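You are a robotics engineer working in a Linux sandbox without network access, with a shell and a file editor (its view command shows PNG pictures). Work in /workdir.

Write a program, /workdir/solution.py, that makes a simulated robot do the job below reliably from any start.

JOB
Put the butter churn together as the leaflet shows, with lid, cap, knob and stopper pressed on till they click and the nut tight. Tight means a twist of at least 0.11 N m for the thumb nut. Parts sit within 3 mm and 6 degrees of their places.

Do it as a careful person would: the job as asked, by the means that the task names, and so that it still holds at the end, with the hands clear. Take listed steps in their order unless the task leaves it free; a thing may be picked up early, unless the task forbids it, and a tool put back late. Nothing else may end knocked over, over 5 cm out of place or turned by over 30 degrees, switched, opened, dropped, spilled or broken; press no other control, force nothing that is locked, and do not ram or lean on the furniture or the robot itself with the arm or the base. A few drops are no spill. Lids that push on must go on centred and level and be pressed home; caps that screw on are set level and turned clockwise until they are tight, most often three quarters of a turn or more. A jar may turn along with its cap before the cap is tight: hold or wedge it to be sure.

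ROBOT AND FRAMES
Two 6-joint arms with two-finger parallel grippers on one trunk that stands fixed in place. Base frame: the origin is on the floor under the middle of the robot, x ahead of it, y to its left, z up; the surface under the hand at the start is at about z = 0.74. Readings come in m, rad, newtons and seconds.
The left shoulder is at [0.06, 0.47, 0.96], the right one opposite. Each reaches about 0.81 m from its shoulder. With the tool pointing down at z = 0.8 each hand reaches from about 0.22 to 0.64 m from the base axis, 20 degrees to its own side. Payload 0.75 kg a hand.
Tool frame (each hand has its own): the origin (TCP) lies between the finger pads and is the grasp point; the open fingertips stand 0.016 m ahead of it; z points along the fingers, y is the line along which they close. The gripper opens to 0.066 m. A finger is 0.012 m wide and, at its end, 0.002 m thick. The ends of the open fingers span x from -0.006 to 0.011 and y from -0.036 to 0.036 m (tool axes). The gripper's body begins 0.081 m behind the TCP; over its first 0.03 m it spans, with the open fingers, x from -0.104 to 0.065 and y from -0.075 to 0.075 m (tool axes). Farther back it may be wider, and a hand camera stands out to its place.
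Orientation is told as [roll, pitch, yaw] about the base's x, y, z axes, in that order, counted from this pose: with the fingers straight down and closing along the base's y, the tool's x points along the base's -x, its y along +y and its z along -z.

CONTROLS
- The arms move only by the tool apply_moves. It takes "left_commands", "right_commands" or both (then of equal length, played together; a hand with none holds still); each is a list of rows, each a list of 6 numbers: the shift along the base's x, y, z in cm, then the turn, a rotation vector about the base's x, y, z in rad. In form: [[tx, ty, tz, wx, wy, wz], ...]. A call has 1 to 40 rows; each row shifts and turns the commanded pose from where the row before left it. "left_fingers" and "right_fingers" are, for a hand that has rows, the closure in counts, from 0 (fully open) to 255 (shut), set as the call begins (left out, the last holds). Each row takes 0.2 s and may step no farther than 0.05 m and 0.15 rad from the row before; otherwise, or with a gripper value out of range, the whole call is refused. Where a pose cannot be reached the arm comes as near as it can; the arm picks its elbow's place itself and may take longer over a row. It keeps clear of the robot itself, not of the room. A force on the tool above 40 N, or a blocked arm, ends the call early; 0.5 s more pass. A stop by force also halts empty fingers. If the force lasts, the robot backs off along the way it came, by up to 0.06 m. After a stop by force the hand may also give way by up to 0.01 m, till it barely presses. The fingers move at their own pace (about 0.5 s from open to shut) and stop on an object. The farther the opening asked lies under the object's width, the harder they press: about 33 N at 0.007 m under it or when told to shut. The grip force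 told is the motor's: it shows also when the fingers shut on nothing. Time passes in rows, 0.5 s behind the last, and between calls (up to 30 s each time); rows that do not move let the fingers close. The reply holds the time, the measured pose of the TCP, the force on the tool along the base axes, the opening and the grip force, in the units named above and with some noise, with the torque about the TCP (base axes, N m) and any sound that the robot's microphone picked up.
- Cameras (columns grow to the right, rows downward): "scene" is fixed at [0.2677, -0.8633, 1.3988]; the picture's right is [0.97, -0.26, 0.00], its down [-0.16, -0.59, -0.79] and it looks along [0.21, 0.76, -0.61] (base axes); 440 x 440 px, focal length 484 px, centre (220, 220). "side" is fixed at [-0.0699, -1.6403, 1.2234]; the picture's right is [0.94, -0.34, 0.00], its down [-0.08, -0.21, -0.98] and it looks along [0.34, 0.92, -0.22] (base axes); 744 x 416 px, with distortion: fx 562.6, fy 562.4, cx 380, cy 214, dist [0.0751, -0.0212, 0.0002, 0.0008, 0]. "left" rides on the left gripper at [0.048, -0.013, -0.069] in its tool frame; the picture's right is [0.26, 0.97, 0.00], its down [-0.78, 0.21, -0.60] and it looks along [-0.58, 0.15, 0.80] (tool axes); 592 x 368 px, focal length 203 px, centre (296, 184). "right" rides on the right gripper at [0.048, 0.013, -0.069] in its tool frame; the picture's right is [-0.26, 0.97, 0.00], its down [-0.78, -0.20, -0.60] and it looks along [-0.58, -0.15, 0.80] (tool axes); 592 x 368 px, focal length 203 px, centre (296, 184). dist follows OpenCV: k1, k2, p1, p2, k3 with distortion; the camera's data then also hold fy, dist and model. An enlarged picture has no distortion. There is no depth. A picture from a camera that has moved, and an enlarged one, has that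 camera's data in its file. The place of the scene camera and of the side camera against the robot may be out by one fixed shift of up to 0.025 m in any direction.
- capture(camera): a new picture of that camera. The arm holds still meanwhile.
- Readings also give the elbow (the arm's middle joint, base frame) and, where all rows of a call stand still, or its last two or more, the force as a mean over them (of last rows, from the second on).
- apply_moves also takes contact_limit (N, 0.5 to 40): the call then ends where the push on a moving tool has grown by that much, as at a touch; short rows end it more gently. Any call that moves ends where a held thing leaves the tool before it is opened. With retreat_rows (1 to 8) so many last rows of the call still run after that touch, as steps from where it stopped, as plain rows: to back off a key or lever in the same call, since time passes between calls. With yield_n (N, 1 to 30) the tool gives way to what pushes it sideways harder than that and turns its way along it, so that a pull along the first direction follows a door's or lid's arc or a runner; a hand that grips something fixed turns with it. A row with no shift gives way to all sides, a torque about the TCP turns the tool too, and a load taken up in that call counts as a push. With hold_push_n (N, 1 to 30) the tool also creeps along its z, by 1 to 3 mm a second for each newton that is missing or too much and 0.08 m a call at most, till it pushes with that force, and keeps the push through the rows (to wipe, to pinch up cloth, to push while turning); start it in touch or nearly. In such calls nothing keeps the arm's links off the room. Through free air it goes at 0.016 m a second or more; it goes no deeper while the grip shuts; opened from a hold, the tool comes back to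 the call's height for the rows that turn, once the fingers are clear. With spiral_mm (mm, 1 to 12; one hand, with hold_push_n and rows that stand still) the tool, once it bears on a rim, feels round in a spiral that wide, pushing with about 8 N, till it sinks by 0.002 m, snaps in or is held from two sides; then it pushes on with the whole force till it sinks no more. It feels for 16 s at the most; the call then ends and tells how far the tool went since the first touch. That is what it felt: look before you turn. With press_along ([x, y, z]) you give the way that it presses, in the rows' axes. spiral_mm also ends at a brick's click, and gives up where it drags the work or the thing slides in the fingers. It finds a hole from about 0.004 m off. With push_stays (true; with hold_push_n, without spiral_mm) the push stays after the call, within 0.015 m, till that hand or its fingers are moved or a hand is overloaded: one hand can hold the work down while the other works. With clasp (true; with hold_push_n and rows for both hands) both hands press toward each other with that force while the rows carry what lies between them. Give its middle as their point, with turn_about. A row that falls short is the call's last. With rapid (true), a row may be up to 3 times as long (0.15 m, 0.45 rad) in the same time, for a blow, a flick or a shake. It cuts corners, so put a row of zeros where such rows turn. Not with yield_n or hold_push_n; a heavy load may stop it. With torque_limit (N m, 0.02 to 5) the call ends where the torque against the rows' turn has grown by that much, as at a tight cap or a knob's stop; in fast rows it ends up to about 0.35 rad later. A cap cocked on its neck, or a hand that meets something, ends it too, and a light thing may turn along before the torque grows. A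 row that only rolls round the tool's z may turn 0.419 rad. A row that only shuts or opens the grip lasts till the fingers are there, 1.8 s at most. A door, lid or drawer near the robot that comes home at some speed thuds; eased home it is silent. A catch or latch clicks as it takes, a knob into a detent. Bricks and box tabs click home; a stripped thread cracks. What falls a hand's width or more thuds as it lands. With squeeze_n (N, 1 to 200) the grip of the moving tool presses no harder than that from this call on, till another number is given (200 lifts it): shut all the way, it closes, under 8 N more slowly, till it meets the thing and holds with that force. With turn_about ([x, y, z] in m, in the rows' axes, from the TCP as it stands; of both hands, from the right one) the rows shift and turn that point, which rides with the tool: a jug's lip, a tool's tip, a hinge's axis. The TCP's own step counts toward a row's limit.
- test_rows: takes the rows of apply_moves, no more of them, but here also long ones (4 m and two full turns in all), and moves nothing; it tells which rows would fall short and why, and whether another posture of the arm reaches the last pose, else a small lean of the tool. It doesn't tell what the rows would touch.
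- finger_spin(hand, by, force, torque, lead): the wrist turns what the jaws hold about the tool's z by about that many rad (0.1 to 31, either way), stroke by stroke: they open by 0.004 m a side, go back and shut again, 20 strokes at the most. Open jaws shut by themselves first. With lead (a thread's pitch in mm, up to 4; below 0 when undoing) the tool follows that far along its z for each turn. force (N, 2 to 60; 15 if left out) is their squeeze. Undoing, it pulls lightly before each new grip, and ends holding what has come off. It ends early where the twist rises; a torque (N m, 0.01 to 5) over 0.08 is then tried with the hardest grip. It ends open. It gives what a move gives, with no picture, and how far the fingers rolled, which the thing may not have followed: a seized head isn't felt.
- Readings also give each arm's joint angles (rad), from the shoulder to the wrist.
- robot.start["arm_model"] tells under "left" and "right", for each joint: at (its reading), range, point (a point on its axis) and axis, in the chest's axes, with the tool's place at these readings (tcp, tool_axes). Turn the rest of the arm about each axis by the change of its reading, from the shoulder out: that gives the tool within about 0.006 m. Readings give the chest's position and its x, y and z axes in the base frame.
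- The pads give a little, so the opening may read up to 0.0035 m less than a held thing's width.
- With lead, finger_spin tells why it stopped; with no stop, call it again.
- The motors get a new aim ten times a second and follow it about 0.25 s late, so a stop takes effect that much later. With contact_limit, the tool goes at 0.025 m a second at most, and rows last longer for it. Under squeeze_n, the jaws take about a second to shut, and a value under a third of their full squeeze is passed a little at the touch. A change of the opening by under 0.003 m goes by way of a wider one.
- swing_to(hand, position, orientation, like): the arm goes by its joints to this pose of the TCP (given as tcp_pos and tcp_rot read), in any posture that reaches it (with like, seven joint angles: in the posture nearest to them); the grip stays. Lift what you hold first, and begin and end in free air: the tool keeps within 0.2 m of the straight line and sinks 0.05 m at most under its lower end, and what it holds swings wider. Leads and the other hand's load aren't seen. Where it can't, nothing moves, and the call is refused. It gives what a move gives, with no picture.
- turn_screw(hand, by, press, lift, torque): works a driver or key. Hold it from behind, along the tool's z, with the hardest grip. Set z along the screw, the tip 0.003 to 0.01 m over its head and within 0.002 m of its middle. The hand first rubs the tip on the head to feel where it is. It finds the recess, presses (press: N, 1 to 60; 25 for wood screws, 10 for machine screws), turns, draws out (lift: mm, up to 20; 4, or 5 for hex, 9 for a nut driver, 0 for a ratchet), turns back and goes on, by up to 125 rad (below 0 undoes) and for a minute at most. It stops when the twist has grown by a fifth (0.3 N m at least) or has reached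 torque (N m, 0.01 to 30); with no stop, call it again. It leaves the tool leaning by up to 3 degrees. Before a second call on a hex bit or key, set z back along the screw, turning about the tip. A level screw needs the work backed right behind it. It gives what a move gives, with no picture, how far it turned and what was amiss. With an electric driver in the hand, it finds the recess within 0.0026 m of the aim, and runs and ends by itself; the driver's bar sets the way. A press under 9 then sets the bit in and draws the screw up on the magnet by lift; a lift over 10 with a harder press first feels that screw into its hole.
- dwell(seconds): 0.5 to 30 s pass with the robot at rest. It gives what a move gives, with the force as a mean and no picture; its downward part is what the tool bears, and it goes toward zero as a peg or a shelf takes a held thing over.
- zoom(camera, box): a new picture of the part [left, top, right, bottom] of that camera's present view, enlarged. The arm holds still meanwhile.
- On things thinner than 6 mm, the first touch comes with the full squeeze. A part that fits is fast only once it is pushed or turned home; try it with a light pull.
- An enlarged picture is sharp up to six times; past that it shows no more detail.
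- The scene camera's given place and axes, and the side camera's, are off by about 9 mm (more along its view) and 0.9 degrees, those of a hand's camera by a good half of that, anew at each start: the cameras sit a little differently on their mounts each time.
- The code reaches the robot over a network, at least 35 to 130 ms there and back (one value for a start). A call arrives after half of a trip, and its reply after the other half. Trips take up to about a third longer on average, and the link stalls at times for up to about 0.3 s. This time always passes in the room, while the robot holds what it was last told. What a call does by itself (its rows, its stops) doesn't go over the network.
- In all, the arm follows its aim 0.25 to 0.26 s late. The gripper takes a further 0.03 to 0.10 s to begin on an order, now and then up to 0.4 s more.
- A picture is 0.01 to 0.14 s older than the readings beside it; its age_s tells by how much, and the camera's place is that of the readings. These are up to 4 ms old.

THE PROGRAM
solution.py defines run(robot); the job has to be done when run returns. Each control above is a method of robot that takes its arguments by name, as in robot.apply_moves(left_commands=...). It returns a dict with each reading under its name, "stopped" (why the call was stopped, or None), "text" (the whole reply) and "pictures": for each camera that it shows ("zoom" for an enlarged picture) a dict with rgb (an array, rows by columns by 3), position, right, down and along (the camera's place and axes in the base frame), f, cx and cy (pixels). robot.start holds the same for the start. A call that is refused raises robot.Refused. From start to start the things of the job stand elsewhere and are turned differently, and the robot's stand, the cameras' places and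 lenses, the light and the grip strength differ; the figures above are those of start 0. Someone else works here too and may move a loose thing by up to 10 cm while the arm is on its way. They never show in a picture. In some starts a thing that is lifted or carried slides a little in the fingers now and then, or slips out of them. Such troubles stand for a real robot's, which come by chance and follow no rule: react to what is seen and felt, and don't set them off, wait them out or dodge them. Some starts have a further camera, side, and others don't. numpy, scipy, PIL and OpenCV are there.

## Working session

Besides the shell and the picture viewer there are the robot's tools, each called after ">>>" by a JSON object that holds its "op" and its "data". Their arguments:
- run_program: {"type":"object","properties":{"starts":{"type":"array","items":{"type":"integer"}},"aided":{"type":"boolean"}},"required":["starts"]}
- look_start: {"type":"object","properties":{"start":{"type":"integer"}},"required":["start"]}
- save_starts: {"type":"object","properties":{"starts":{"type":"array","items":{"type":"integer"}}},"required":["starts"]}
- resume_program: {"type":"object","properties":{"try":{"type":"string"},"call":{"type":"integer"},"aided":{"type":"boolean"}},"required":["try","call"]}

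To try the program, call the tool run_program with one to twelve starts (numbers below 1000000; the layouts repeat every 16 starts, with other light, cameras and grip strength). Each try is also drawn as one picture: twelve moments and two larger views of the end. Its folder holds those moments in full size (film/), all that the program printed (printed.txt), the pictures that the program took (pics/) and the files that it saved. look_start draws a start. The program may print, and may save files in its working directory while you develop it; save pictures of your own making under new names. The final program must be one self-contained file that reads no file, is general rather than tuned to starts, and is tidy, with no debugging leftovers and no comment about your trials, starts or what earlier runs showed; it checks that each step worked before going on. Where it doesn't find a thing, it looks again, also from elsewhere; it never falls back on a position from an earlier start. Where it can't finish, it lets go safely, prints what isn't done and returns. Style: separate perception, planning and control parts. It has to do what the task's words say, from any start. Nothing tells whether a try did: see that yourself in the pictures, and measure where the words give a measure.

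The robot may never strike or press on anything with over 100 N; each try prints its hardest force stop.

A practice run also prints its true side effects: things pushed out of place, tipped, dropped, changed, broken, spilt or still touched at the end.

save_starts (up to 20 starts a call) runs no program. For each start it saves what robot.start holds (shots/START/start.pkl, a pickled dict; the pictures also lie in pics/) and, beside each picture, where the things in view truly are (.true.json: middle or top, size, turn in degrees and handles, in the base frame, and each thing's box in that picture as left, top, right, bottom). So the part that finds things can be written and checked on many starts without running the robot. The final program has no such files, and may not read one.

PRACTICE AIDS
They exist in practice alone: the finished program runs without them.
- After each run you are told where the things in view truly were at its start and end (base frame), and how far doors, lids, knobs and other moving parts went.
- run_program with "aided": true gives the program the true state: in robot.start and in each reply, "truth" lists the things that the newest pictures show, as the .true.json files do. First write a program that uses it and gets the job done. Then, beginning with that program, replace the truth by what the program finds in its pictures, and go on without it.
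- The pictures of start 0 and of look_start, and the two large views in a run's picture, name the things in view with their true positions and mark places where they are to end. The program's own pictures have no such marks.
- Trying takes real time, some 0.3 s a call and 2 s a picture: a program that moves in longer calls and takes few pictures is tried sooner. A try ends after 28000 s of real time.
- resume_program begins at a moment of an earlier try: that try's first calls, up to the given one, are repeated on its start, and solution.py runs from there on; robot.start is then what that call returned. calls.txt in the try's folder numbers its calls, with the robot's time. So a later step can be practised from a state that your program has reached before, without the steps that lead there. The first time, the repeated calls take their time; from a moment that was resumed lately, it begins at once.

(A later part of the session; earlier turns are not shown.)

```bash
cd /workdir && sed -n '/===== nut/,$p' runs/047_start7/log.txt | grep -v "   truth" | cut -c1-190 | head -90
```

```text
[312 464s] ===== nut
[315 473s] sight nut 0.76 1.00 n186 [ 532.3 -305.5  748.9] tilt 0.4 yaw 0.0 v106
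[315 473s]   lean right [ 0.   -0.06 -0.06  0.68 -1.28 -3.01] [ 0.35  0.7   1.29 -0.08  1.21 -0.78]
[321 477s] sight nut 0.74 0.86 n187 [ 533.5 -306.2  747.9] tilt 0.5 yaw 0.1 v108
[321 477s]   lean right [ 0.   -0.03 -0.03  0.55 -1.26 -3.  ] [ 0.34  0.76  1.34 -0.02  1.07  0.06]
[323 480s] sight nut 0.72 0.68 n187 [ 532.6 -306.2  748.9] tilt 1.3 yaw 0.1 v109
[323 480s]   lean right [ 0.   -0.2  -0.2   0.36 -1.45 -3.2 ] [ 0.33  0.78  1.35 -0.01  1.03  0.05]
[323 480s]   miss [-0.95 -0.75 -1.11] 1.3
[325 482s] sight nut 0.71 0.75 n187 [ 533.3 -306.4  748.4] tilt 0.3 yaw 0.4 v110
[325 482s]   lean right [ 0.   -0.21 -0.21  0.48 -1.44 -3.2 ] [ 0.34  0.8   1.33 -0.01  1.06  0.05]
[325 482s]   miss [-0.72  0.05 -0.97] 0.6
[327 486s]   gripped 0.0253 33.3 [ 2.3 -0.1 21. ] tilt 179.4 yaw -160.8 [ 0.34  0.8   1.33 -0.01  1.06  0.05]
[329 488s]   load 0.73 0.64 [ 1.7 -0.1 19.7] tilt 179.5 yaw -160.9 0.0253 v111
[331 496s] sight lid 0.77 0.66 n343 [284.8   9.1 862.7] tilt 0.3 yaw -175.2 v112
[331 496s]   lean right [ 0.   -0.24 -0.24  0.77 -1.45 -3.19] [ 1.21  0.59  1.03 -0.02  1.56 -1.26]
[332 496s] sight lid 0.75 0.68 n375 [284.4   9.2 862.6] tilt 0.0 yaw -175.1 v113
[332 496s]   lean right [ 0.   -0.24 -0.24  0.79 -1.45 -3.19] [ 1.21  0.59  1.02 -0.02  1.56 -1.26]
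[333 496s]   INSPECT wheel 0.62 0.75 n461 [ 0.2  0.6 -0.8] tilt 0.1 yaw 132.9 v114
[334 496s]   load 0.76 0.93 [ 1.3 -0.2 20. ] tilt 178.4 yaw -160.8 0.0253 v115
[336 500s] track lid 0.73 0.70 n343 [284.5   9.1 862.6] tilt 0.0 yaw -175.2 v116
[336 500s]   miss [-0.14  0.18  0.52] 0.1
[337 500s]   load 0.74 0.97 [ 1.3 -0.2 20. ] tilt 178.6 yaw -160.8 0.0253 v117
[338 502s]   lower 8.0 [ 0.45 -0.48  0.21] [ 3.1 11.7 17.2]
[339 502s]   load 0.77 1.00 [ 1.9 -0.2 19.9] tilt 177.7 yaw -160.9 0.0251 v118
[340 502s] track lid 0.74 0.70 n337 [284.4   9.7 862.5] tilt 0.1 yaw -175.7 v119
[340 502s]   REL nut [-0.4 -0.   7.2] tilt 0.7 yaw 0.4
[343 519s]   > apply_moves None HEARD pop
[345 522s]   load 0.74 0.80 [ 2.5 -0.  19. ] tilt 179.0 yaw -160.9 0.0251 v120
[346 522s] track lid 0.56 0.75 n330 [284.8   6.  862.5] tilt 1.4 yaw -175.4 v121
[346 522s]   REL started [-0.09 -3.89  6.86]
[346 522s] SETBACK the nut has not caught its thread 
[352 538s] sight lid 0.30 0.71 n463 [275.2  26.  881. ] tilt 5.0 yaw -171.9 v122
[354 538s] sight lid 0.20 0.82 n408 [271.1  37.4 868.2] tilt 2.0 yaw -161.6 v123
[354 538s] SETBACK the lid is not where it was 
[358 553s]   > apply_moves None HEARD thud, thud
[360 559s] churn lid 0.00 m0.00 [0. 0. 0.] tilt 0.0 yaw 0.0 err[-227  298 -734] T143
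[362 563s] churn lid 0.00 m0.00 [0. 0. 0.] tilt 0.0 yaw 0.0 err[-227  298 -734] T143
[364 571s] churn lid 0.00 m0.00 [0. 0. 0.] tilt 0.0 yaw 0.0 err[-227  298 -734] T143
[367 587s] sight lid 0.13 0.25 n390 [276.1  -3.5 865.4] tilt 3.7 yaw -178.5 v124
[368 587s] sight lid 0.16 0.00 n81 [197.5  18.4 870.8] tilt 31.2 yaw -165.6 v125
[368 587s] SETBACK the lid is not where it was 
[374 607s] churn lid 0.00 m0.00 [0. 0. 0.] tilt 0.0 yaw 0.0 err[-227  298 -734] T143
[376 612s] churn lid 0.00 m0.00 [0. 0. 0.] tilt 0.0 yaw 0.0 err[-227  298 -734] T143
[378 620s] churn lid 0.00 m0.00 [0. 0. 0.] tilt 0.0 yaw 0.0 err[-227  298 -734] T143
[381 636s] sight lid 0.13 0.24 n395 [275.4  -2.3 865. ] tilt 3.2 yaw -178.4 v126
[382 636s] sight lid 0.13 0.54 n469 [211.7  62.7 891.3] tilt 19.0 yaw -157.7 v127
[382 636s] SETBACK the lid is not where it was 
[388 656s] churn lid 0.00 m0.00 [0. 0. 0.] tilt 0.0 yaw 0.0 err[-227  298 -734] T143
[390 660s] churn lid 0.00 m0.00 [0. 0. 0.] tilt 0.0 yaw 0.0 err[-227  298 -734] T143
[392 668s] churn lid 0.00 m0.00 [0. 0. 0.] tilt 0.0 yaw 0.0 err[-227  298 -734] T143
[395 684s] sight lid 0.13 0.25 n391 [275.5  -3.  865.4] tilt 3.3 yaw -178.2 v128
[396 684s] sight lid 0.12 0.43 n429 [233.3  61.1 869.9] tilt 13.4 yaw -166.8 v129
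[396 684s] SETBACK the lid is not where it was 
[402 704s] churn lid 0.00 m0.00 [0. 0. 0.] tilt 0.0 yaw 0.0 err[-227  298 -734] T143
[404 708s] churn lid 0.00 m0.00 [0. 0. 0.] tilt 0.0 yaw 0.0 err[-227  298 -734] T143
[406 716s] churn lid 0.00 m0.00 [0. 0. 0.] tilt 0.0 yaw 0.0 err[-227  298 -734] T143
[409 732s] sight lid 0.20 0.00 n269 [286.9   9.4 843. ] tilt 10.9 yaw -161.8 v130
[410 732s] sight lid 0.16 0.32 n363 [235.8  52.2 876.6] tilt 21.8 yaw -152.4 v131
[410 732s] SETBACK the lid is not where it was 
[416 752s] churn lid 0.00 m0.00 [0. 0. 0.] tilt 0.0 yaw 0.0 err[-227  298 -734] T143
[418 757s] churn lid 0.00 m0.00 [0. 0. 0.] tilt 0.0 yaw 0.0 err[-227  298 -734] T143
[420 765s] churn lid 0.00 m0.00 [0. 0. 0.] tilt 0.0 yaw 0.0 err[-227  298 -734] T143
[423 781s] sight lid 0.17 0.00 n257 [286.3   9.1 845. ] tilt 4.8 yaw -173.8 v132
[424 781s] sight lid 0.14 0.26 n110 [198.1  22.  881.3] tilt 20.9 yaw -161.1 v133
[424 781s] SETBACK the lid is not where it was 
[429 796s]   load 0.82 0.98 [-1.4 -0.3 19.1] tilt 153.3 yaw -158.8 0.0249 v134
[431 802s]   lower 4.0 [-0.29 -2.43 18.9 ] [-5.7 -8.5  5.9]
[432 804s]   lower 4.0 [ 0.4  -1.92 18.31] [ -6.6 -10.3  14. ]
[436 814s] END ['jar', 'paddle', 'lid', 'gear', 'cap', 'wheel'] cpu 69
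```

```bash
cd /workdir && sed -n '/===== nut/,$p' runs/047_start11/log.txt | grep -v "   truth" | cut -c1-190 | head -80
```

```text
[285 422s] ===== nut
[288 430s] sight nut 0.78 1.00 n188 [ 428.1 -357.6  749.8] tilt 1.3 yaw -0.0 v94
[288 430s]   lean right [ 0.    0.72  0.72 -2.72 -0.74  0.64] [0.26 0.33 1.93 0.17 0.88 1.29]
[292 436s] sight nut 0.70 0.99 n187 [ 426.2 -358.6  748.7] tilt 1.3 yaw -0.9 v95
[292 436s]   lean right [ 0.    0.91  0.91 -3.02 -0.84  0.32] [0.27 0.43 1.97 0.07 0.73 0.13]
[294 438s] sight nut 0.72 1.00 n188 [ 426.  -359.   749.1] tilt 0.4 yaw -0.3 v96
[294 438s]   lean right [ 0.    0.89  0.89 -3.09 -0.93  0.29] [0.27 0.47 1.99 0.09 0.67 0.11]
[294 438s]   miss [ 0.4   1.28 -1.45] 1.2
[296 441s] sight nut 0.71 1.00 n187 [ 426.  -359.3  749. ] tilt 0.2 yaw -0.3 v97
[296 441s]   lean right [ 0.    0.9   0.9  -3.06 -0.9   0.27] [0.27 0.47 1.98 0.07 0.68 0.14]
[296 441s]   miss [ 0.26  0.25 -0.07] 0.6
[298 444s]   gripped 0.0256 33.0 [ 1.3 -0.3 20.1] tilt 179.4 yaw -173.0 [0.27 0.48 1.98 0.07 0.68 0.14]
[300 446s]   load 0.71 0.98 [ 0.6 -0.1 18.6] tilt 179.6 yaw -173.0 0.0256 v98
[302 454s] sight lid 0.78 0.83 n502 [271.6  -2.  862.2] tilt 0.9 yaw -172.8 v99
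[302 454s]   lean right [ 0.    0.84  0.84 -2.41 -1.3   0.3 ] [ 1.25  0.52  1.14  0.05  1.46 -0.58]
[303 454s] sight lid 0.79 0.81 n502 [270.9  -0.8 861.6] tilt 0.1 yaw -172.9 v100
[303 454s]   lean right [ 0.    0.82  0.82 -2.37 -1.32  0.3 ] [ 1.25  0.52  1.14  0.05  1.46 -0.58]
[304 454s]   INSPECT wheel 0.77 0.94 n514 [-0.  -0.5 -1.2] tilt 0.3 yaw -123.6 v101
[305 454s]   load 0.80 0.93 [ 0.3 -0.2 18.9] tilt 179.4 yaw -173.0 0.0256 v102
[307 459s] track lid 0.80 0.88 n388 [270.2  -1.7 862. ] tilt 0.2 yaw -173.0 v103
[307 459s]   miss [-0.76 -1.92 -0.95] 0.3
[309 461s] track lid 0.83 0.87 n377 [270.4  -1.7 861.7] tilt 0.2 yaw -173.1 v104
[309 461s]   miss [ 0.11 -0.99 -1.04] 0.4
[311 463s] track lid 0.81 0.91 n383 [270.1  -1.6 861.7] tilt 0.3 yaw -173.1 v105
[311 463s]   miss [ 0.69  0.35 -0.35] 0.1
[312 463s]   load 0.75 0.80 [ 0.2 -0.2 18.9] tilt 179.1 yaw -173.0 0.0256 v106
[313 466s]   lower 8.0 [-0.03  1.26 -0.26] [0.4 2.1 9.4]
[314 466s]   load 0.76 0.87 [ 0.2 -0.2 19.1] tilt 179.0 yaw -173.0 0.0256 v107
[315 466s] track lid 0.80 0.89 n374 [270.1  -1.4 861.5] tilt 0.3 yaw -173.3 v108
[315 466s]   REL nut [-0.1  0.2  6.1] tilt 0.4 yaw 1.1
[320 484s]   load 0.72 0.93 [ 1.7  0.1 17.8] tilt 178.0 yaw -173.2 0.025 v109
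[321 484s] track lid 0.58 0.81 n346 [267.8  -0.1 861.7] tilt 0.3 yaw -173.6 v110
[321 484s]   REL started [-0.01 -3.02  6.58]
[321 484s] SETBACK the nut has not caught its thread 
[326 499s] sight lid 0.15 0.63 n478 [234.9  23.9 860.7] tilt 6.5 yaw -168.4 v111
[328 499s] sight lid 0.30 0.67 n210 [235.8  54.8 860.4] tilt 12.8 yaw -163.6 v112
[328 499s] SETBACK the lid is not where it was 
[332 508s]   > apply_moves stopped in row 5 (right hand): the force on the tool passed its limit at 40 N (the readings are from after the stop); the commanded pose is now the measured one HE
[332 508s] SETBACK stopped in row 5 (right hand): the force on the tool passed its limit at 40 N (the readings are from after the stop); the commanded pose is now the measured one 
[336 516s]   > apply_moves stopped in row 7 (right hand): the force on the tool passed its limit at 40 N (the readings are from after the stop); the commanded pose is now the measured one HE
[336 516s] SETBACK stopped in row 7 (right hand): the force on the tool passed its limit at 40 N (the readings are from after the stop); the commanded pose is now the measured one 
[340 523s]   > apply_moves stopped in row 5 (right hand): the force on the tool passed its limit at 40 N (the readings are from after the stop); the commanded pose is now the measured one HE
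[340 523s] SETBACK stopped in row 5 (right hand): the force on the tool passed its limit at 40 N (the readings are from after the stop); the commanded pose is now the measured one 
[344 531s]   > apply_moves stopped in row 6 (right hand): the force on the tool passed its limit at 40 N (the readings are from after the stop); the commanded pose is now the measured one HE
[344 531s] SETBACK stopped in row 6 (right hand): the force on the tool passed its limit at 40 N (the readings are from after the stop); the commanded pose is now the measured one 
[348 538s]   > apply_moves stopped in row 5 (right hand): the force on the tool passed its limit at 40 N (the readings are from after the stop); the commanded pose is now the measured one HE
[348 538s] SETBACK stopped in row 5 (right hand): the force on the tool passed its limit at 40 N (the readings are from after the stop); the commanded pose is now the measured one 
[353 553s]   > apply_moves None HEARD pop
[358 553s]   load 0.38 0.96 [-6.9 -1.  23.8] tilt 156.9 yaw -172.2 0.0245 v115
[359 557s]   > apply_moves None HEARD pop
[360 560s]   lower 4.0 [ 6.53 13.28 45.69] [ 4.   4.1 16.2]
[364 569s] END ['jar', 'paddle', 'lid', 'gear', 'cap', 'wheel'] cpu 54
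```

```bash
cd /workdir && grep -c "pop" runs/04[057]_start*/log.txt | grep -v ":0"; grep -h -B2 "REL started" runs/04[57]_start*/log.txt | grep -v "^--" | cut -c1-110 | paste - - - | awk '{print}' | sed 's/\[[0-9]* [0-9]*s\]//g; s/  */ /g' | cut -c1-230; sed -n '/===== nut/,$p' runs/047_start7/log.txt | grep "truth" | head -16;  grep -n "^34[1-4] \|^ *34[1-4][ :]" runs/047_start7/calls.txt | cut -c1-300
```

```text
runs/040_start9/log.txt:1
runs/045_start13/log.txt:1
runs/045_start15/log.txt:1
runs/045_start3/log.txt:1
runs/045_start5/log.txt:1
runs/047_start11/log.txt:2
runs/047_start14/log.txt:1
runs/047_start22/log.txt:1
runs/047_start26/log.txt:1
runs/047_start6/log.txt:2
runs/047_start7/log.txt:1
runs/047_start8/log.txt:1
 load 0.73 0.93 [ 1. 0. 19.1] tilt 179.0 yaw 61.6 0.026 v118	 track lid 0.75 0.86 n332 [270.5 -1. 865.4] tilt 0.9 yaw -177.1 v119	 REL started [-0.2 0.36 7.17]
 load 0.69 0.87 [ 0.8 0.1 18.4] tilt 178.6 yaw -87.6 0.025 v130	 track lid 0.70 0.90 n327 [272.2 2.1 861.8] tilt 0.8 yaw 176.0 v131	 REL started [-0.78 0.6 7.86]
 load 0.73 0.73 [-0.6 -0.1 16.3] tilt 178.2 yaw 135.8 0.0257 v122	 track lid 0.80 0.83 n365 [269.1 -9.6 861. ] tilt 0.5 yaw 179.3 v123	 REL started [-0.12 -0.73 6.04]
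 load 0.78 0.85 [ 0.6 -0. 20.5] tilt 179.5 yaw -28.3 0.0249 v129	 track lid 0.77 0.77 n333 [270.4 8.1 866.9] tilt 0.6 yaw -174.5 v130	 REL started [-0.44 0.01 7.5 ]
 load 0.72 0.89 [ 0.5 -0.2 18.5] tilt 179.4 yaw -174.9 0.0245 v144	 track lid 0.73 0.72 n359 [270.6 -2.2 863.6] tilt 1.6 yaw 176.7 v145	 REL started [-0.18 -0.96 7.46]
 load 0.70 0.88 [-0. -0.1 19.2] tilt 179.4 yaw -178.6 0.0259 v134	 track lid 0.71 0.84 n349 [277.1 -8. 863.8] tilt 0.4 yaw -179.6 v135	 REL started [-0.38 -0.83 7.28]
 load 0.73 0.87 [ 0.7 -0. 17.1] tilt 179.7 yaw -139.1 0.0246 v130	 track lid 0.81 0.82 n340 [281.2 -0.7 863.7] tilt 0.7 yaw -178.1 v131	 REL started [-0.12 -0.61 6.93]
 load 0.77 1.00 [ 0. 0. 18.8] tilt 178.8 yaw 177.3 0.0246 v111	 track lid 0.80 0.85 n357 [273.2 -1.6 859.6] tilt 0.5 yaw -172.3 v112	 REL started [-0.26 -1.02 6.87]
 load 0.72 0.92 [-2.6 -0.1 18.2] tilt 178.8 yaw -160.9 0.0248 v122	 track lid 0.74 0.77 n330 [282. 4.9 862.4] tilt 0.7 yaw -173.0 v123	 REL started [0.56 0.35 5.87]
 load 0.72 0.93 [ 1.7 0.1 17.8] tilt 178.0 yaw -173.2 0.025 v109	 track lid 0.58 0.81 n346 [267.8 -0.1 861.7] tilt 0.3 yaw -173.6 v110	 REL started [-0.01 -3.02 6.58]
 load 0.72 0.77 [ 0.5 0. 18.2] tilt 177.8 yaw -145.5 0.0244 v127	 track lid 0.71 0.87 n338 [273.3 -8. 864.6] tilt 0.2 yaw -178.5 v128	 REL started [ 0.59 -0.47 5.59]
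 load 0.73 0.79 [ 0.5 0. 19.3] tilt 178.8 yaw -179.2 0.0248 v116	 track lid 0.72 0.66 n342 [271.5 6. 860.1] tilt 0.8 yaw 179.1 v117	 REL started [-0.3 0.1 7.58]
 load 0.73 0.91 [ 0.9 -0.2 15.2] tilt 178.8 yaw -134.4 0.0261 v137	 track lid 0.76 0.78 n351 [274.5 -1.6 863.5] tilt 0.2 yaw -178.8 v138	 REL started [-0.08 -0.62 6.73]
 load 0.72 0.70 [ 0.7 -0.1 18.7] tilt 176.3 yaw -178.0 0.0249 v134	 track lid 0.74 0.83 n323 [276.9 -0.5 861.7] tilt 0.5 yaw 178.9 v135	 REL started [ 0.18 -0.5 6.67]
 load 0.74 0.87 [ 2. -0. 18.3] tilt 177.6 yaw -151.7 0.0257 v151	 track lid 0.64 0.75 n338 [259.2 -5.7 861.9] tilt 1.6 yaw 176.6 v152	 REL started [0.99 0.23 6.6 ]
 load 0.76 0.75 [-0.7 0.1 16.7] tilt 179.3 yaw -145.5 0.0249 v121	 track lid 0.80 0.81 n338 [275. -16.2 864.9] tilt 0.8 yaw -177.4 v122	 REL started [-0.06 -0.82 6.06]
 load 0.71 0.85 [ 0.7 0.2 18.4] tilt 178.0 yaw 156.3 0.0259 v128	 track lid 0.80 0.93 n344 [276.2 -1.5 863. ] tilt 0.6 yaw -178.8 v129	 REL started [0.2 0.17 6.63]
 load 0.72 0.41 [ 1.5 0. 17.5] tilt 179.1 yaw -147.9 0.0248 v139	 track lid 0.79 0.74 n340 [274.9 -2.7 862.1] tilt 0.5 yaw 177.5 v140	 REL started [ 0.11 -1.01 6.17]
 load 0.74 0.80 [ 2.5 -0. 19. ] tilt 179.0 yaw -160.9 0.0251 v120	 track lid 0.56 0.75 n330 [284.8 6. 862.5] tilt 1.4 yaw -175.4 v121	 REL started [-0.09 -3.89 6.86]
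 load 0.69 0.91 [ 1.5 0.2 18.3] tilt 178.4 yaw -156.4 0.026 v148	 track lid 0.56 0.82 n345 [271.3 0.9 863.1] tilt 0.6 yaw 177.7 v149	 REL started [ 0.21 -2.06 6.83]
 load 0.65 0.74 [ 2.2 0.1 18.7] tilt 178.1 yaw 12.3 0.0259 v138	 track lid 0.67 0.90 n331 [268. 3.2 863.3] tilt 0.0 yaw 177.7 v139	 REL started [ 0.63 -0.79 6.07]
[333 496s]    truth wheel [0.255, -0.002, 0.902] -44.0 tilt 0 [0.879, 0.925]
[340 502s]    truth nut [0.244, 0.01, 0.923] -76.0 tilt 0 [0.917, 0.929]
[346 522s]    truth nut [0.242, 0.013, 0.922] 52.0 tilt 1 [0.915, 0.928]
[346 522s]    truth jar [0.281, 0.01, 0.805] 84.0 tilt 0 [0.74, 0.87]
[346 522s]    truth paddle [0.281, 0.01, 0.822] -167.0 tilt 0 [0.748, 0.896]
[346 522s]    truth gear [0.281, 0.011, 0.883] 9.0 tilt 1 [0.878, 0.888]
[346 522s]    truth wheel [0.252, 0.001, 0.902] -50.0 tilt 1 [0.878, 0.926]
[346 522s]    truth lid [0.281, 0.011, 0.892] 176.0 tilt 1 [0.862, 0.922]
[346 522s]    truth cap [0.281, 0.011, 0.895] 1.0 tilt 0 [0.888, 0.901]
[346 522s]    truth nut [0.242, 0.013, 0.922] 52.0 tilt 1 [0.915, 0.928]
[346 522s]    truth knob [0.435, -0.094, 0.764] -74.0 tilt 0 [0.748, 0.78]
[346 522s]    truth stopper [0.572, -0.385, 0.752] -3.0 tilt 64 [0.731, 0.773]
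[346 522s]    truth leaflet [0.832, 0.091, 0.873] -91.0 tilt 0 [0.74, 1.005]
[354 538s]    truth jar [0.281, 0.01, 0.805] 84.0 tilt 0 [0.74, 0.87]
[354 538s]    truth paddle [0.28, 0.022, 0.842] -128.0 tilt 10 [0.761, 0.922]
[354 538s]    truth gear [0.272, 0.029, 0.902] 52.0 tilt 7 [0.895, 0.908]
341:341 504.2 s apply_moves
342:342 505.6 s apply_moves
343:343 518.6 s apply_moves
344:344 521.6 s apply_moves
```

```bash
cd /workdir && python3 tools.py tmp/a.png 2 1 runs/047_start7/v119.jpg runs/047_start7/v121.jpg runs/047_start11/v108.jpg runs/047_start11/v110.jpg
```

```text
(no output)
```

View /workdir/tmp/a.png

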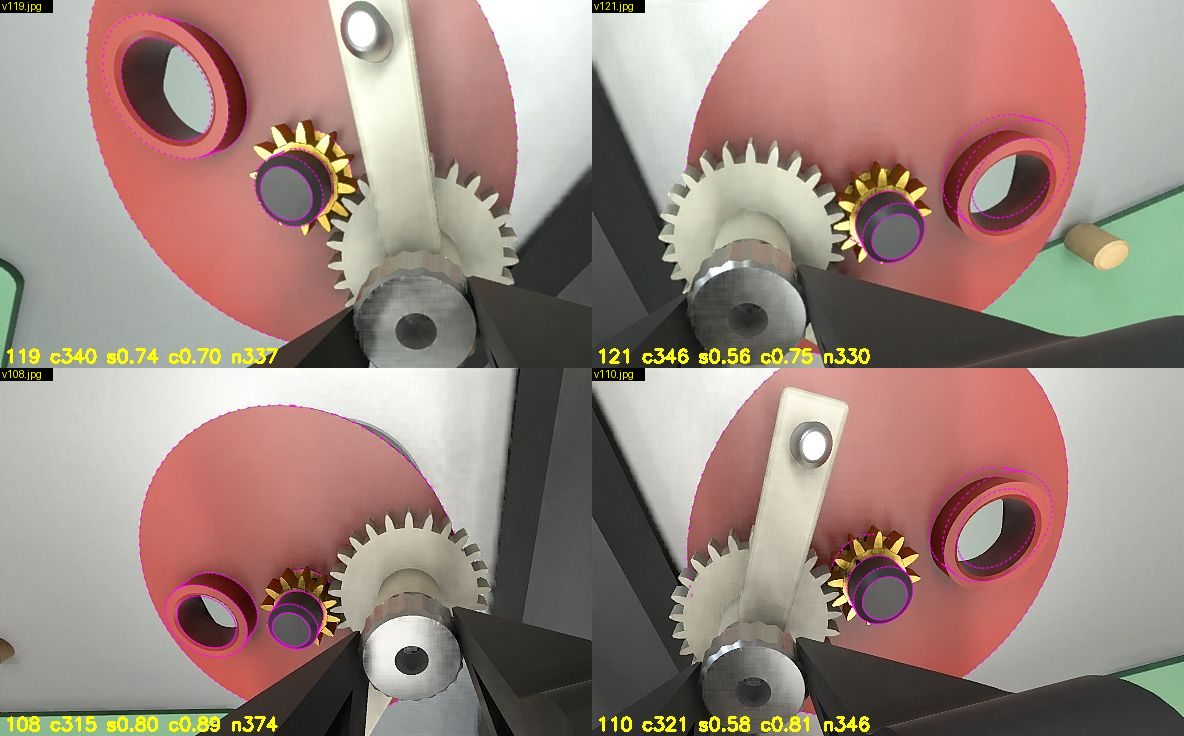

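```bash
cd /workdir && for f in runs/04[57]_start*/log.txt; do echo "$f: $(grep '=====\|HEARD' $f | sed 's/.*=====/|/; s/\[\([0-9]*\) .*HEARD/\1/' | tr '\n' ' ' | cut -c1-250)"; done
```

```text
runs/045_start0/log.txt: | jar | paddle | lid 145 snap | gear | cap 240 snap | wheel | nut 439 None | knob 511 snap | stopper 552 snap 
runs/045_start1/log.txt: | jar 74 None | paddle | lid 180 snap | gear | cap 272 snap | wheel | nut 459 None | knob 543 snap | stopper 581 snap 
runs/045_start10/log.txt: | jar | paddle | lid 163 snap | gear | cap 270 snap | wheel | nut 442 None | knob 488 snap | stopper 552 snap 
runs/045_start12/log.txt: | jar | paddle | lid 149 snap | gear | cap 277 snap | wheel | nut 485 None | knob 527 snap | stopper 577 snap 
runs/045_start13/log.txt: | jar | paddle | lid 159 snap | gear | cap 269 snap | wheel | nut 360 pop 488 None 500 snap | knob 539 snap | stopper 605 snap 
runs/045_start14/log.txt: | jar | paddle 
runs/045_start15/log.txt: | jar | paddle | lid 179 snap | gear | cap 285 snap | wheel | nut 451 None | knob 520 snap | stopper 559 snap 564 pop 
runs/045_start3/log.txt: | jar | paddle | lid 163 snap | gear | cap 273 snap | wheel | nut 486 None | knob 556 snap | stopper 600 snap 605 pop 
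runs/045_start4/log.txt: | jar | paddle 
runs/045_start5/log.txt: | jar | paddle | lid 159 snap | gear | cap 243 snap | wheel | nut 417 None | knob 494 snap | stopper 559 snap 560 pop 
runs/045_start6/log.txt: | jar | paddle | lid 200 snap | gear | cap 308 snap | wheel | nut 369 None 
runs/045_start7/log.txt: | jar | paddle | lid 202 snap | gear | cap 278 snap | wheel | nut 466 None | knob 581 snap | stopper 643 snap 
runs/047_start11/log.txt: | jar | paddle | lid 167 snap | gear | cap 244 snap | wheel | nut 332 None 336 None 340 None 344 None 348 None 353 pop 359 pop 
runs/047_start14/log.txt: | jar | paddle | lid 157 snap | gear | cap 310 snap | wheel | nut 388 pop 393 snap 477 None | knob 547 snap | stopper 584 snap 
runs/047_start2/log.txt: | jar | paddle | lid 159 snap | gear | cap 266 snap | wheel | nut 441 None | knob 515 snap | stopper 549 snap 
runs/047_start20/log.txt: | jar 90 None | paddle | lid 198 snap | gear | cap 310 snap | wheel | nut 506 None | knob 577 snap | stopper 615 snap 
runs/047_start22/log.txt: | jar | paddle | lid 232 snap | gear | cap 303 snap | wheel | nut 478 None | knob 526 snap | stopper 566 snap 571 pop 
runs/047_start26/log.txt: | jar | paddle | lid 155 snap | gear | cap 272 snap | wheel | nut 427 pop 508 None | knob 557 snap 564 snap | stopper 600 snap 
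runs/047_start30/log.txt: | jar | paddle | lid 160 snap | gear | cap 276 snap | wheel | nut 445 None | knob 518 snap | stopper 562 snap 
runs/047_start4/log.txt: | jar | paddle | lid 166 snap | gear | cap 280 snap | wheel | nut 470 None | knob 542 snap | stopper 579 snap 
runs/047_start6/log.txt: | jar | paddle | lid 207 snap | gear | cap 327 snap | wheel | nut 408 pop 413 snap 493 None | knob 535 snap | stopper 567 snap 572 pop 
runs/047_start7/log.txt: | jar | paddle | lid 159 snap | gear | cap 262 snap | wheel | nut 343 pop 358 thud, thud 
runs/047_start8/log.txt: | jar | paddle | lid 201 snap | gear | cap 294 snap | wheel | nut 491 None | knob 571 snap | stopper 608 snap 613 pop 
runs/047_start9/log.txt: | jar | paddle | lid 196 snap | gear | cap 294 snap | wheel | nut 494 None | knob 537 snap | stopper 576 snap 
```

```bash
cd /workdir && for s in 047_start14 047_start22 047_start8 047_start26 045_start3; do echo == $s; grep -B6 -A8 "HEARD pop" runs/$s/log.txt | cut -c1-150; done | head -120
```

```text
== 047_start14
[382 565s]   load 0.74 0.82 [ 0.9 -0.2 19.3] tilt 179.4 yaw -145.6 0.0258 v124
[383 567s]   lower 8.0 [ 1.02  0.42 -0.32] [1.4 3.2 9.5]
[384 567s]   load 0.79 0.79 [ 0.9 -0.3 19. ] tilt 178.8 yaw -145.5 0.0248 v125
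[385 567s] track lid 0.76 0.71 n346 [272.3  -6.7 864. ] tilt 0.1 yaw -177.3 v126
[385 567s]   REL nut [0.  0.1 7.2] tilt 0.8 yaw 0.2
[385 567s]    truth nut [0.234, -0.005, 0.922] 110.0 tilt 0 [0.916, 0.928]
[388 583s]   > apply_moves None HEARD pop
[390 586s]   load 0.72 0.77 [ 0.5  0.  18.2] tilt 177.8 yaw -145.5 0.0244 v127
[391 586s] track lid 0.71 0.87 n338 [273.3  -8.  864.6] tilt 0.2 yaw -178.5 v128
[391 586s]   REL started [ 0.59 -0.47  5.59]
[391 586s]    truth nut [0.233, -0.004, 0.921] -127.0 tilt 0 [0.915, 0.927]
[393 589s]   > apply_moves None HEARD snap
[397 605s] sight lid 0.64 0.81 n424 [271.9  -2.6 860.2] tilt 0.5 yaw -178.0 v129
[397 605s]   lean left [ 0.   -0.36 -0.36 -0.32 -0.16 -0.67] [-0.63  0.85  1.07 -1.07  1.65 -1.13]
[399 608s] sight lid 0.68 0.92 n414 [271.7  -2.4 860. ] tilt 0.1 yaw -178.3 v130
== 047_start22
[567 984s]   lower 2.6 [0.41 0.17 0.64] [-0.6 -0.5  6. ]
[568 984s]   load 0.70 0.99 [ 2.1 -0.3 27.3] tilt 179.4 yaw 104.6 0.0245 v190
[569 984s] track lid 0.74 0.98 n232 [268.   -6.2 861.8] tilt 0.3 yaw -176.9 v191
[569 984s]   REL stopper [-0.  -0.1  0.7] tilt 0.1 yaw 0.7
[569 984s]    truth stopper [0.303, -0.007, 0.889] 66.0 tilt 1 [0.878, 0.9]
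[570 986s]   press 6 [-3.5 -5.   8.1] [303.4  -2.8 905.1]
[571 988s]   > apply_moves None HEARD pop
[575 993s] track lid 0.78 0.79 n268 [268.1  -6.6 861.6] tilt 0.5 yaw -177.2 v192
[576 993s]   INSPECT stopper 0.57 1.00 n150 [-0.1  0.4  1.7] tilt 2.1 yaw -59.2 v193
[576 993s]    truth stopper [0.303, -0.007, 0.89] 66.0 tilt 0 [0.879, 0.901]
[576 993s] CHECKPOINT stopper call 576 cpu 72
[577 999s] END ['jar', 'paddle', 'lid', 'gear', 'cap', 'wheel', 'nut', 'knob', 'stopper'] cpu 72
== 047_start8
[609 1074s]   lower 2.8 [-0.24 -0.79  1.16] [-0.6 -1.8 -8.3]
[610 1074s]   load 0.70 0.98 [ 2.5 -0.2 26.6] tilt 179.4 yaw -167.1 0.0245 v210
[611 1074s] track lid 0.68 0.89 n231 [265.   -4.9 862.9] tilt 0.4 yaw -178.4 v211
[611 1074s]   REL stopper [-0.2 -0.1  1.1] tilt 0.1 yaw 0.1
[611 1074s]    truth stopper [0.301, -0.006, 0.889] 4.0 tilt 0 [0.878, 0.901]
[612 1077s]   press 6 [ 1.7  4.  11.2] [302.   -3.8 905.3]
[613 1078s]   > apply_moves None HEARD pop
[617 1084s] track lid 0.70 0.73 n298 [265.3  -4.8 862.7] tilt 0.1 yaw -178.5 v212
[618 1084s]   INSPECT stopper 0.64 1.00 n150 [-0.   0.2  2. ] tilt 0.2 yaw 165.1 v213
[618 1084s]    truth stopper [0.301, -0.007, 0.89] 4.0 tilt 0 [0.879, 0.901]
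[618 1084s] CHECKPOINT stopper call 618 cpu 107
[619 1090s] END ['jar', 'paddle', 'lid', 'gear', 'cap', 'wheel', 'nut', 'knob', 'stopper'] cpu 107
== 047_start26
[421 624s]   lower 8.0 [-1.36 -0.83  0.7 ] [-1.7 -7.2  6.3]
[422 626s]   lower 2.7 [-1.36 -0.73  0.7 ] [ -6.6 -16.2   0.7]
[423 626s]   load 0.74 0.92 [ 1.4 -0.1 19.1] tilt 178.2 yaw -151.7 0.0258 v149
[424 626s] track lid 0.65 0.62 n309 [260.1  -5.1 861.8] tilt 0.2 yaw 177.9 v150
[424 626s]   REL nut [-0.1  0.2  7.2] tilt 1.4 yaw 0.4
[424 626s]    truth nut [0.222, -0.003, 0.923] 127.0 tilt 0 [0.917, 0.929]
[427 640s]   > apply_moves None HEARD pop
[429 643s]   load 0.74 0.87 [ 2.  -0.  18.3] tilt 177.6 yaw -151.7 0.0257 v151
[430 643s] track lid 0.64 0.75 n338 [259.2  -5.7 861.9] tilt 1.6 yaw 176.6 v152
[430 643s]   REL started [0.99 0.23 6.6 ]
[430 643s]    truth nut [0.221, -0.003, 0.922] -109.0 tilt 1 [0.915, 0.928]
[436 662s] sight lid 0.58 0.85 n473 [261.5  -1.8 860.9] tilt 0.1 yaw 177.6 v153
[436 662s]   lean left [ 0.   -0.2  -0.2  -0.18 -1.37 -0.98] [-0.65  0.81  1.17 -1.08  1.62 -1.1 ]
[438 665s] sight lid 0.63 0.86 n435 [260.7  -2.2 859.3] tilt 0.9 yaw 177.9 v154
[438 665s]   lean left [ 0.    0.24  0.24  0.16 -1.88 -0.85] [-0.69  0.82  1.21 -1.1   1.56 -1.06]
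== 045_start3
[601 1052s]   lower 3.1 [-0.2   0.5   0.98] [ 6.  11.6 -4.1]
[602 1052s]   load 0.76 0.98 [ 2.  -0.1 26.1] tilt 179.6 yaw -168.5 0.0246 v191
[603 1052s] track lid 0.72 0.83 n249 [274.5  -3.4 862.9] tilt 0.8 yaw -176.6 v192
[603 1052s]   REL stopper [-0.2 -0.   1. ] tilt 0.6 yaw -1.3
[603 1052s]    truth stopper [0.304, 0.002, 0.889] 11.0 tilt 0 [0.878, 0.9]
[604 1054s]   press 6 [ 4.62  7.62 13.52] [310.9  -1.1 905.7]
[605 1056s]   > apply_moves None HEARD pop
[609 1061s] track lid 0.69 0.71 n322 [275.   -3.6 862.8] tilt 0.6 yaw -176.9 v193
[610 1061s]   INSPECT stopper 0.66 1.00 n151 [ 0.3 -0.3  2.1] tilt 0.5 yaw 163.7 v194
[610 1061s]    truth stopper [0.304, 0.002, 0.89] 11.0 tilt 0 [0.879, 0.901]
[610 1061s] CHECKPOINT stopper call 610 cpu 76
[611 1068s] END ['jar', 'paddle', 'lid', 'gear', 'cap', 'wheel', 'nut', 'knob', 'stopper'] cpu 76
```

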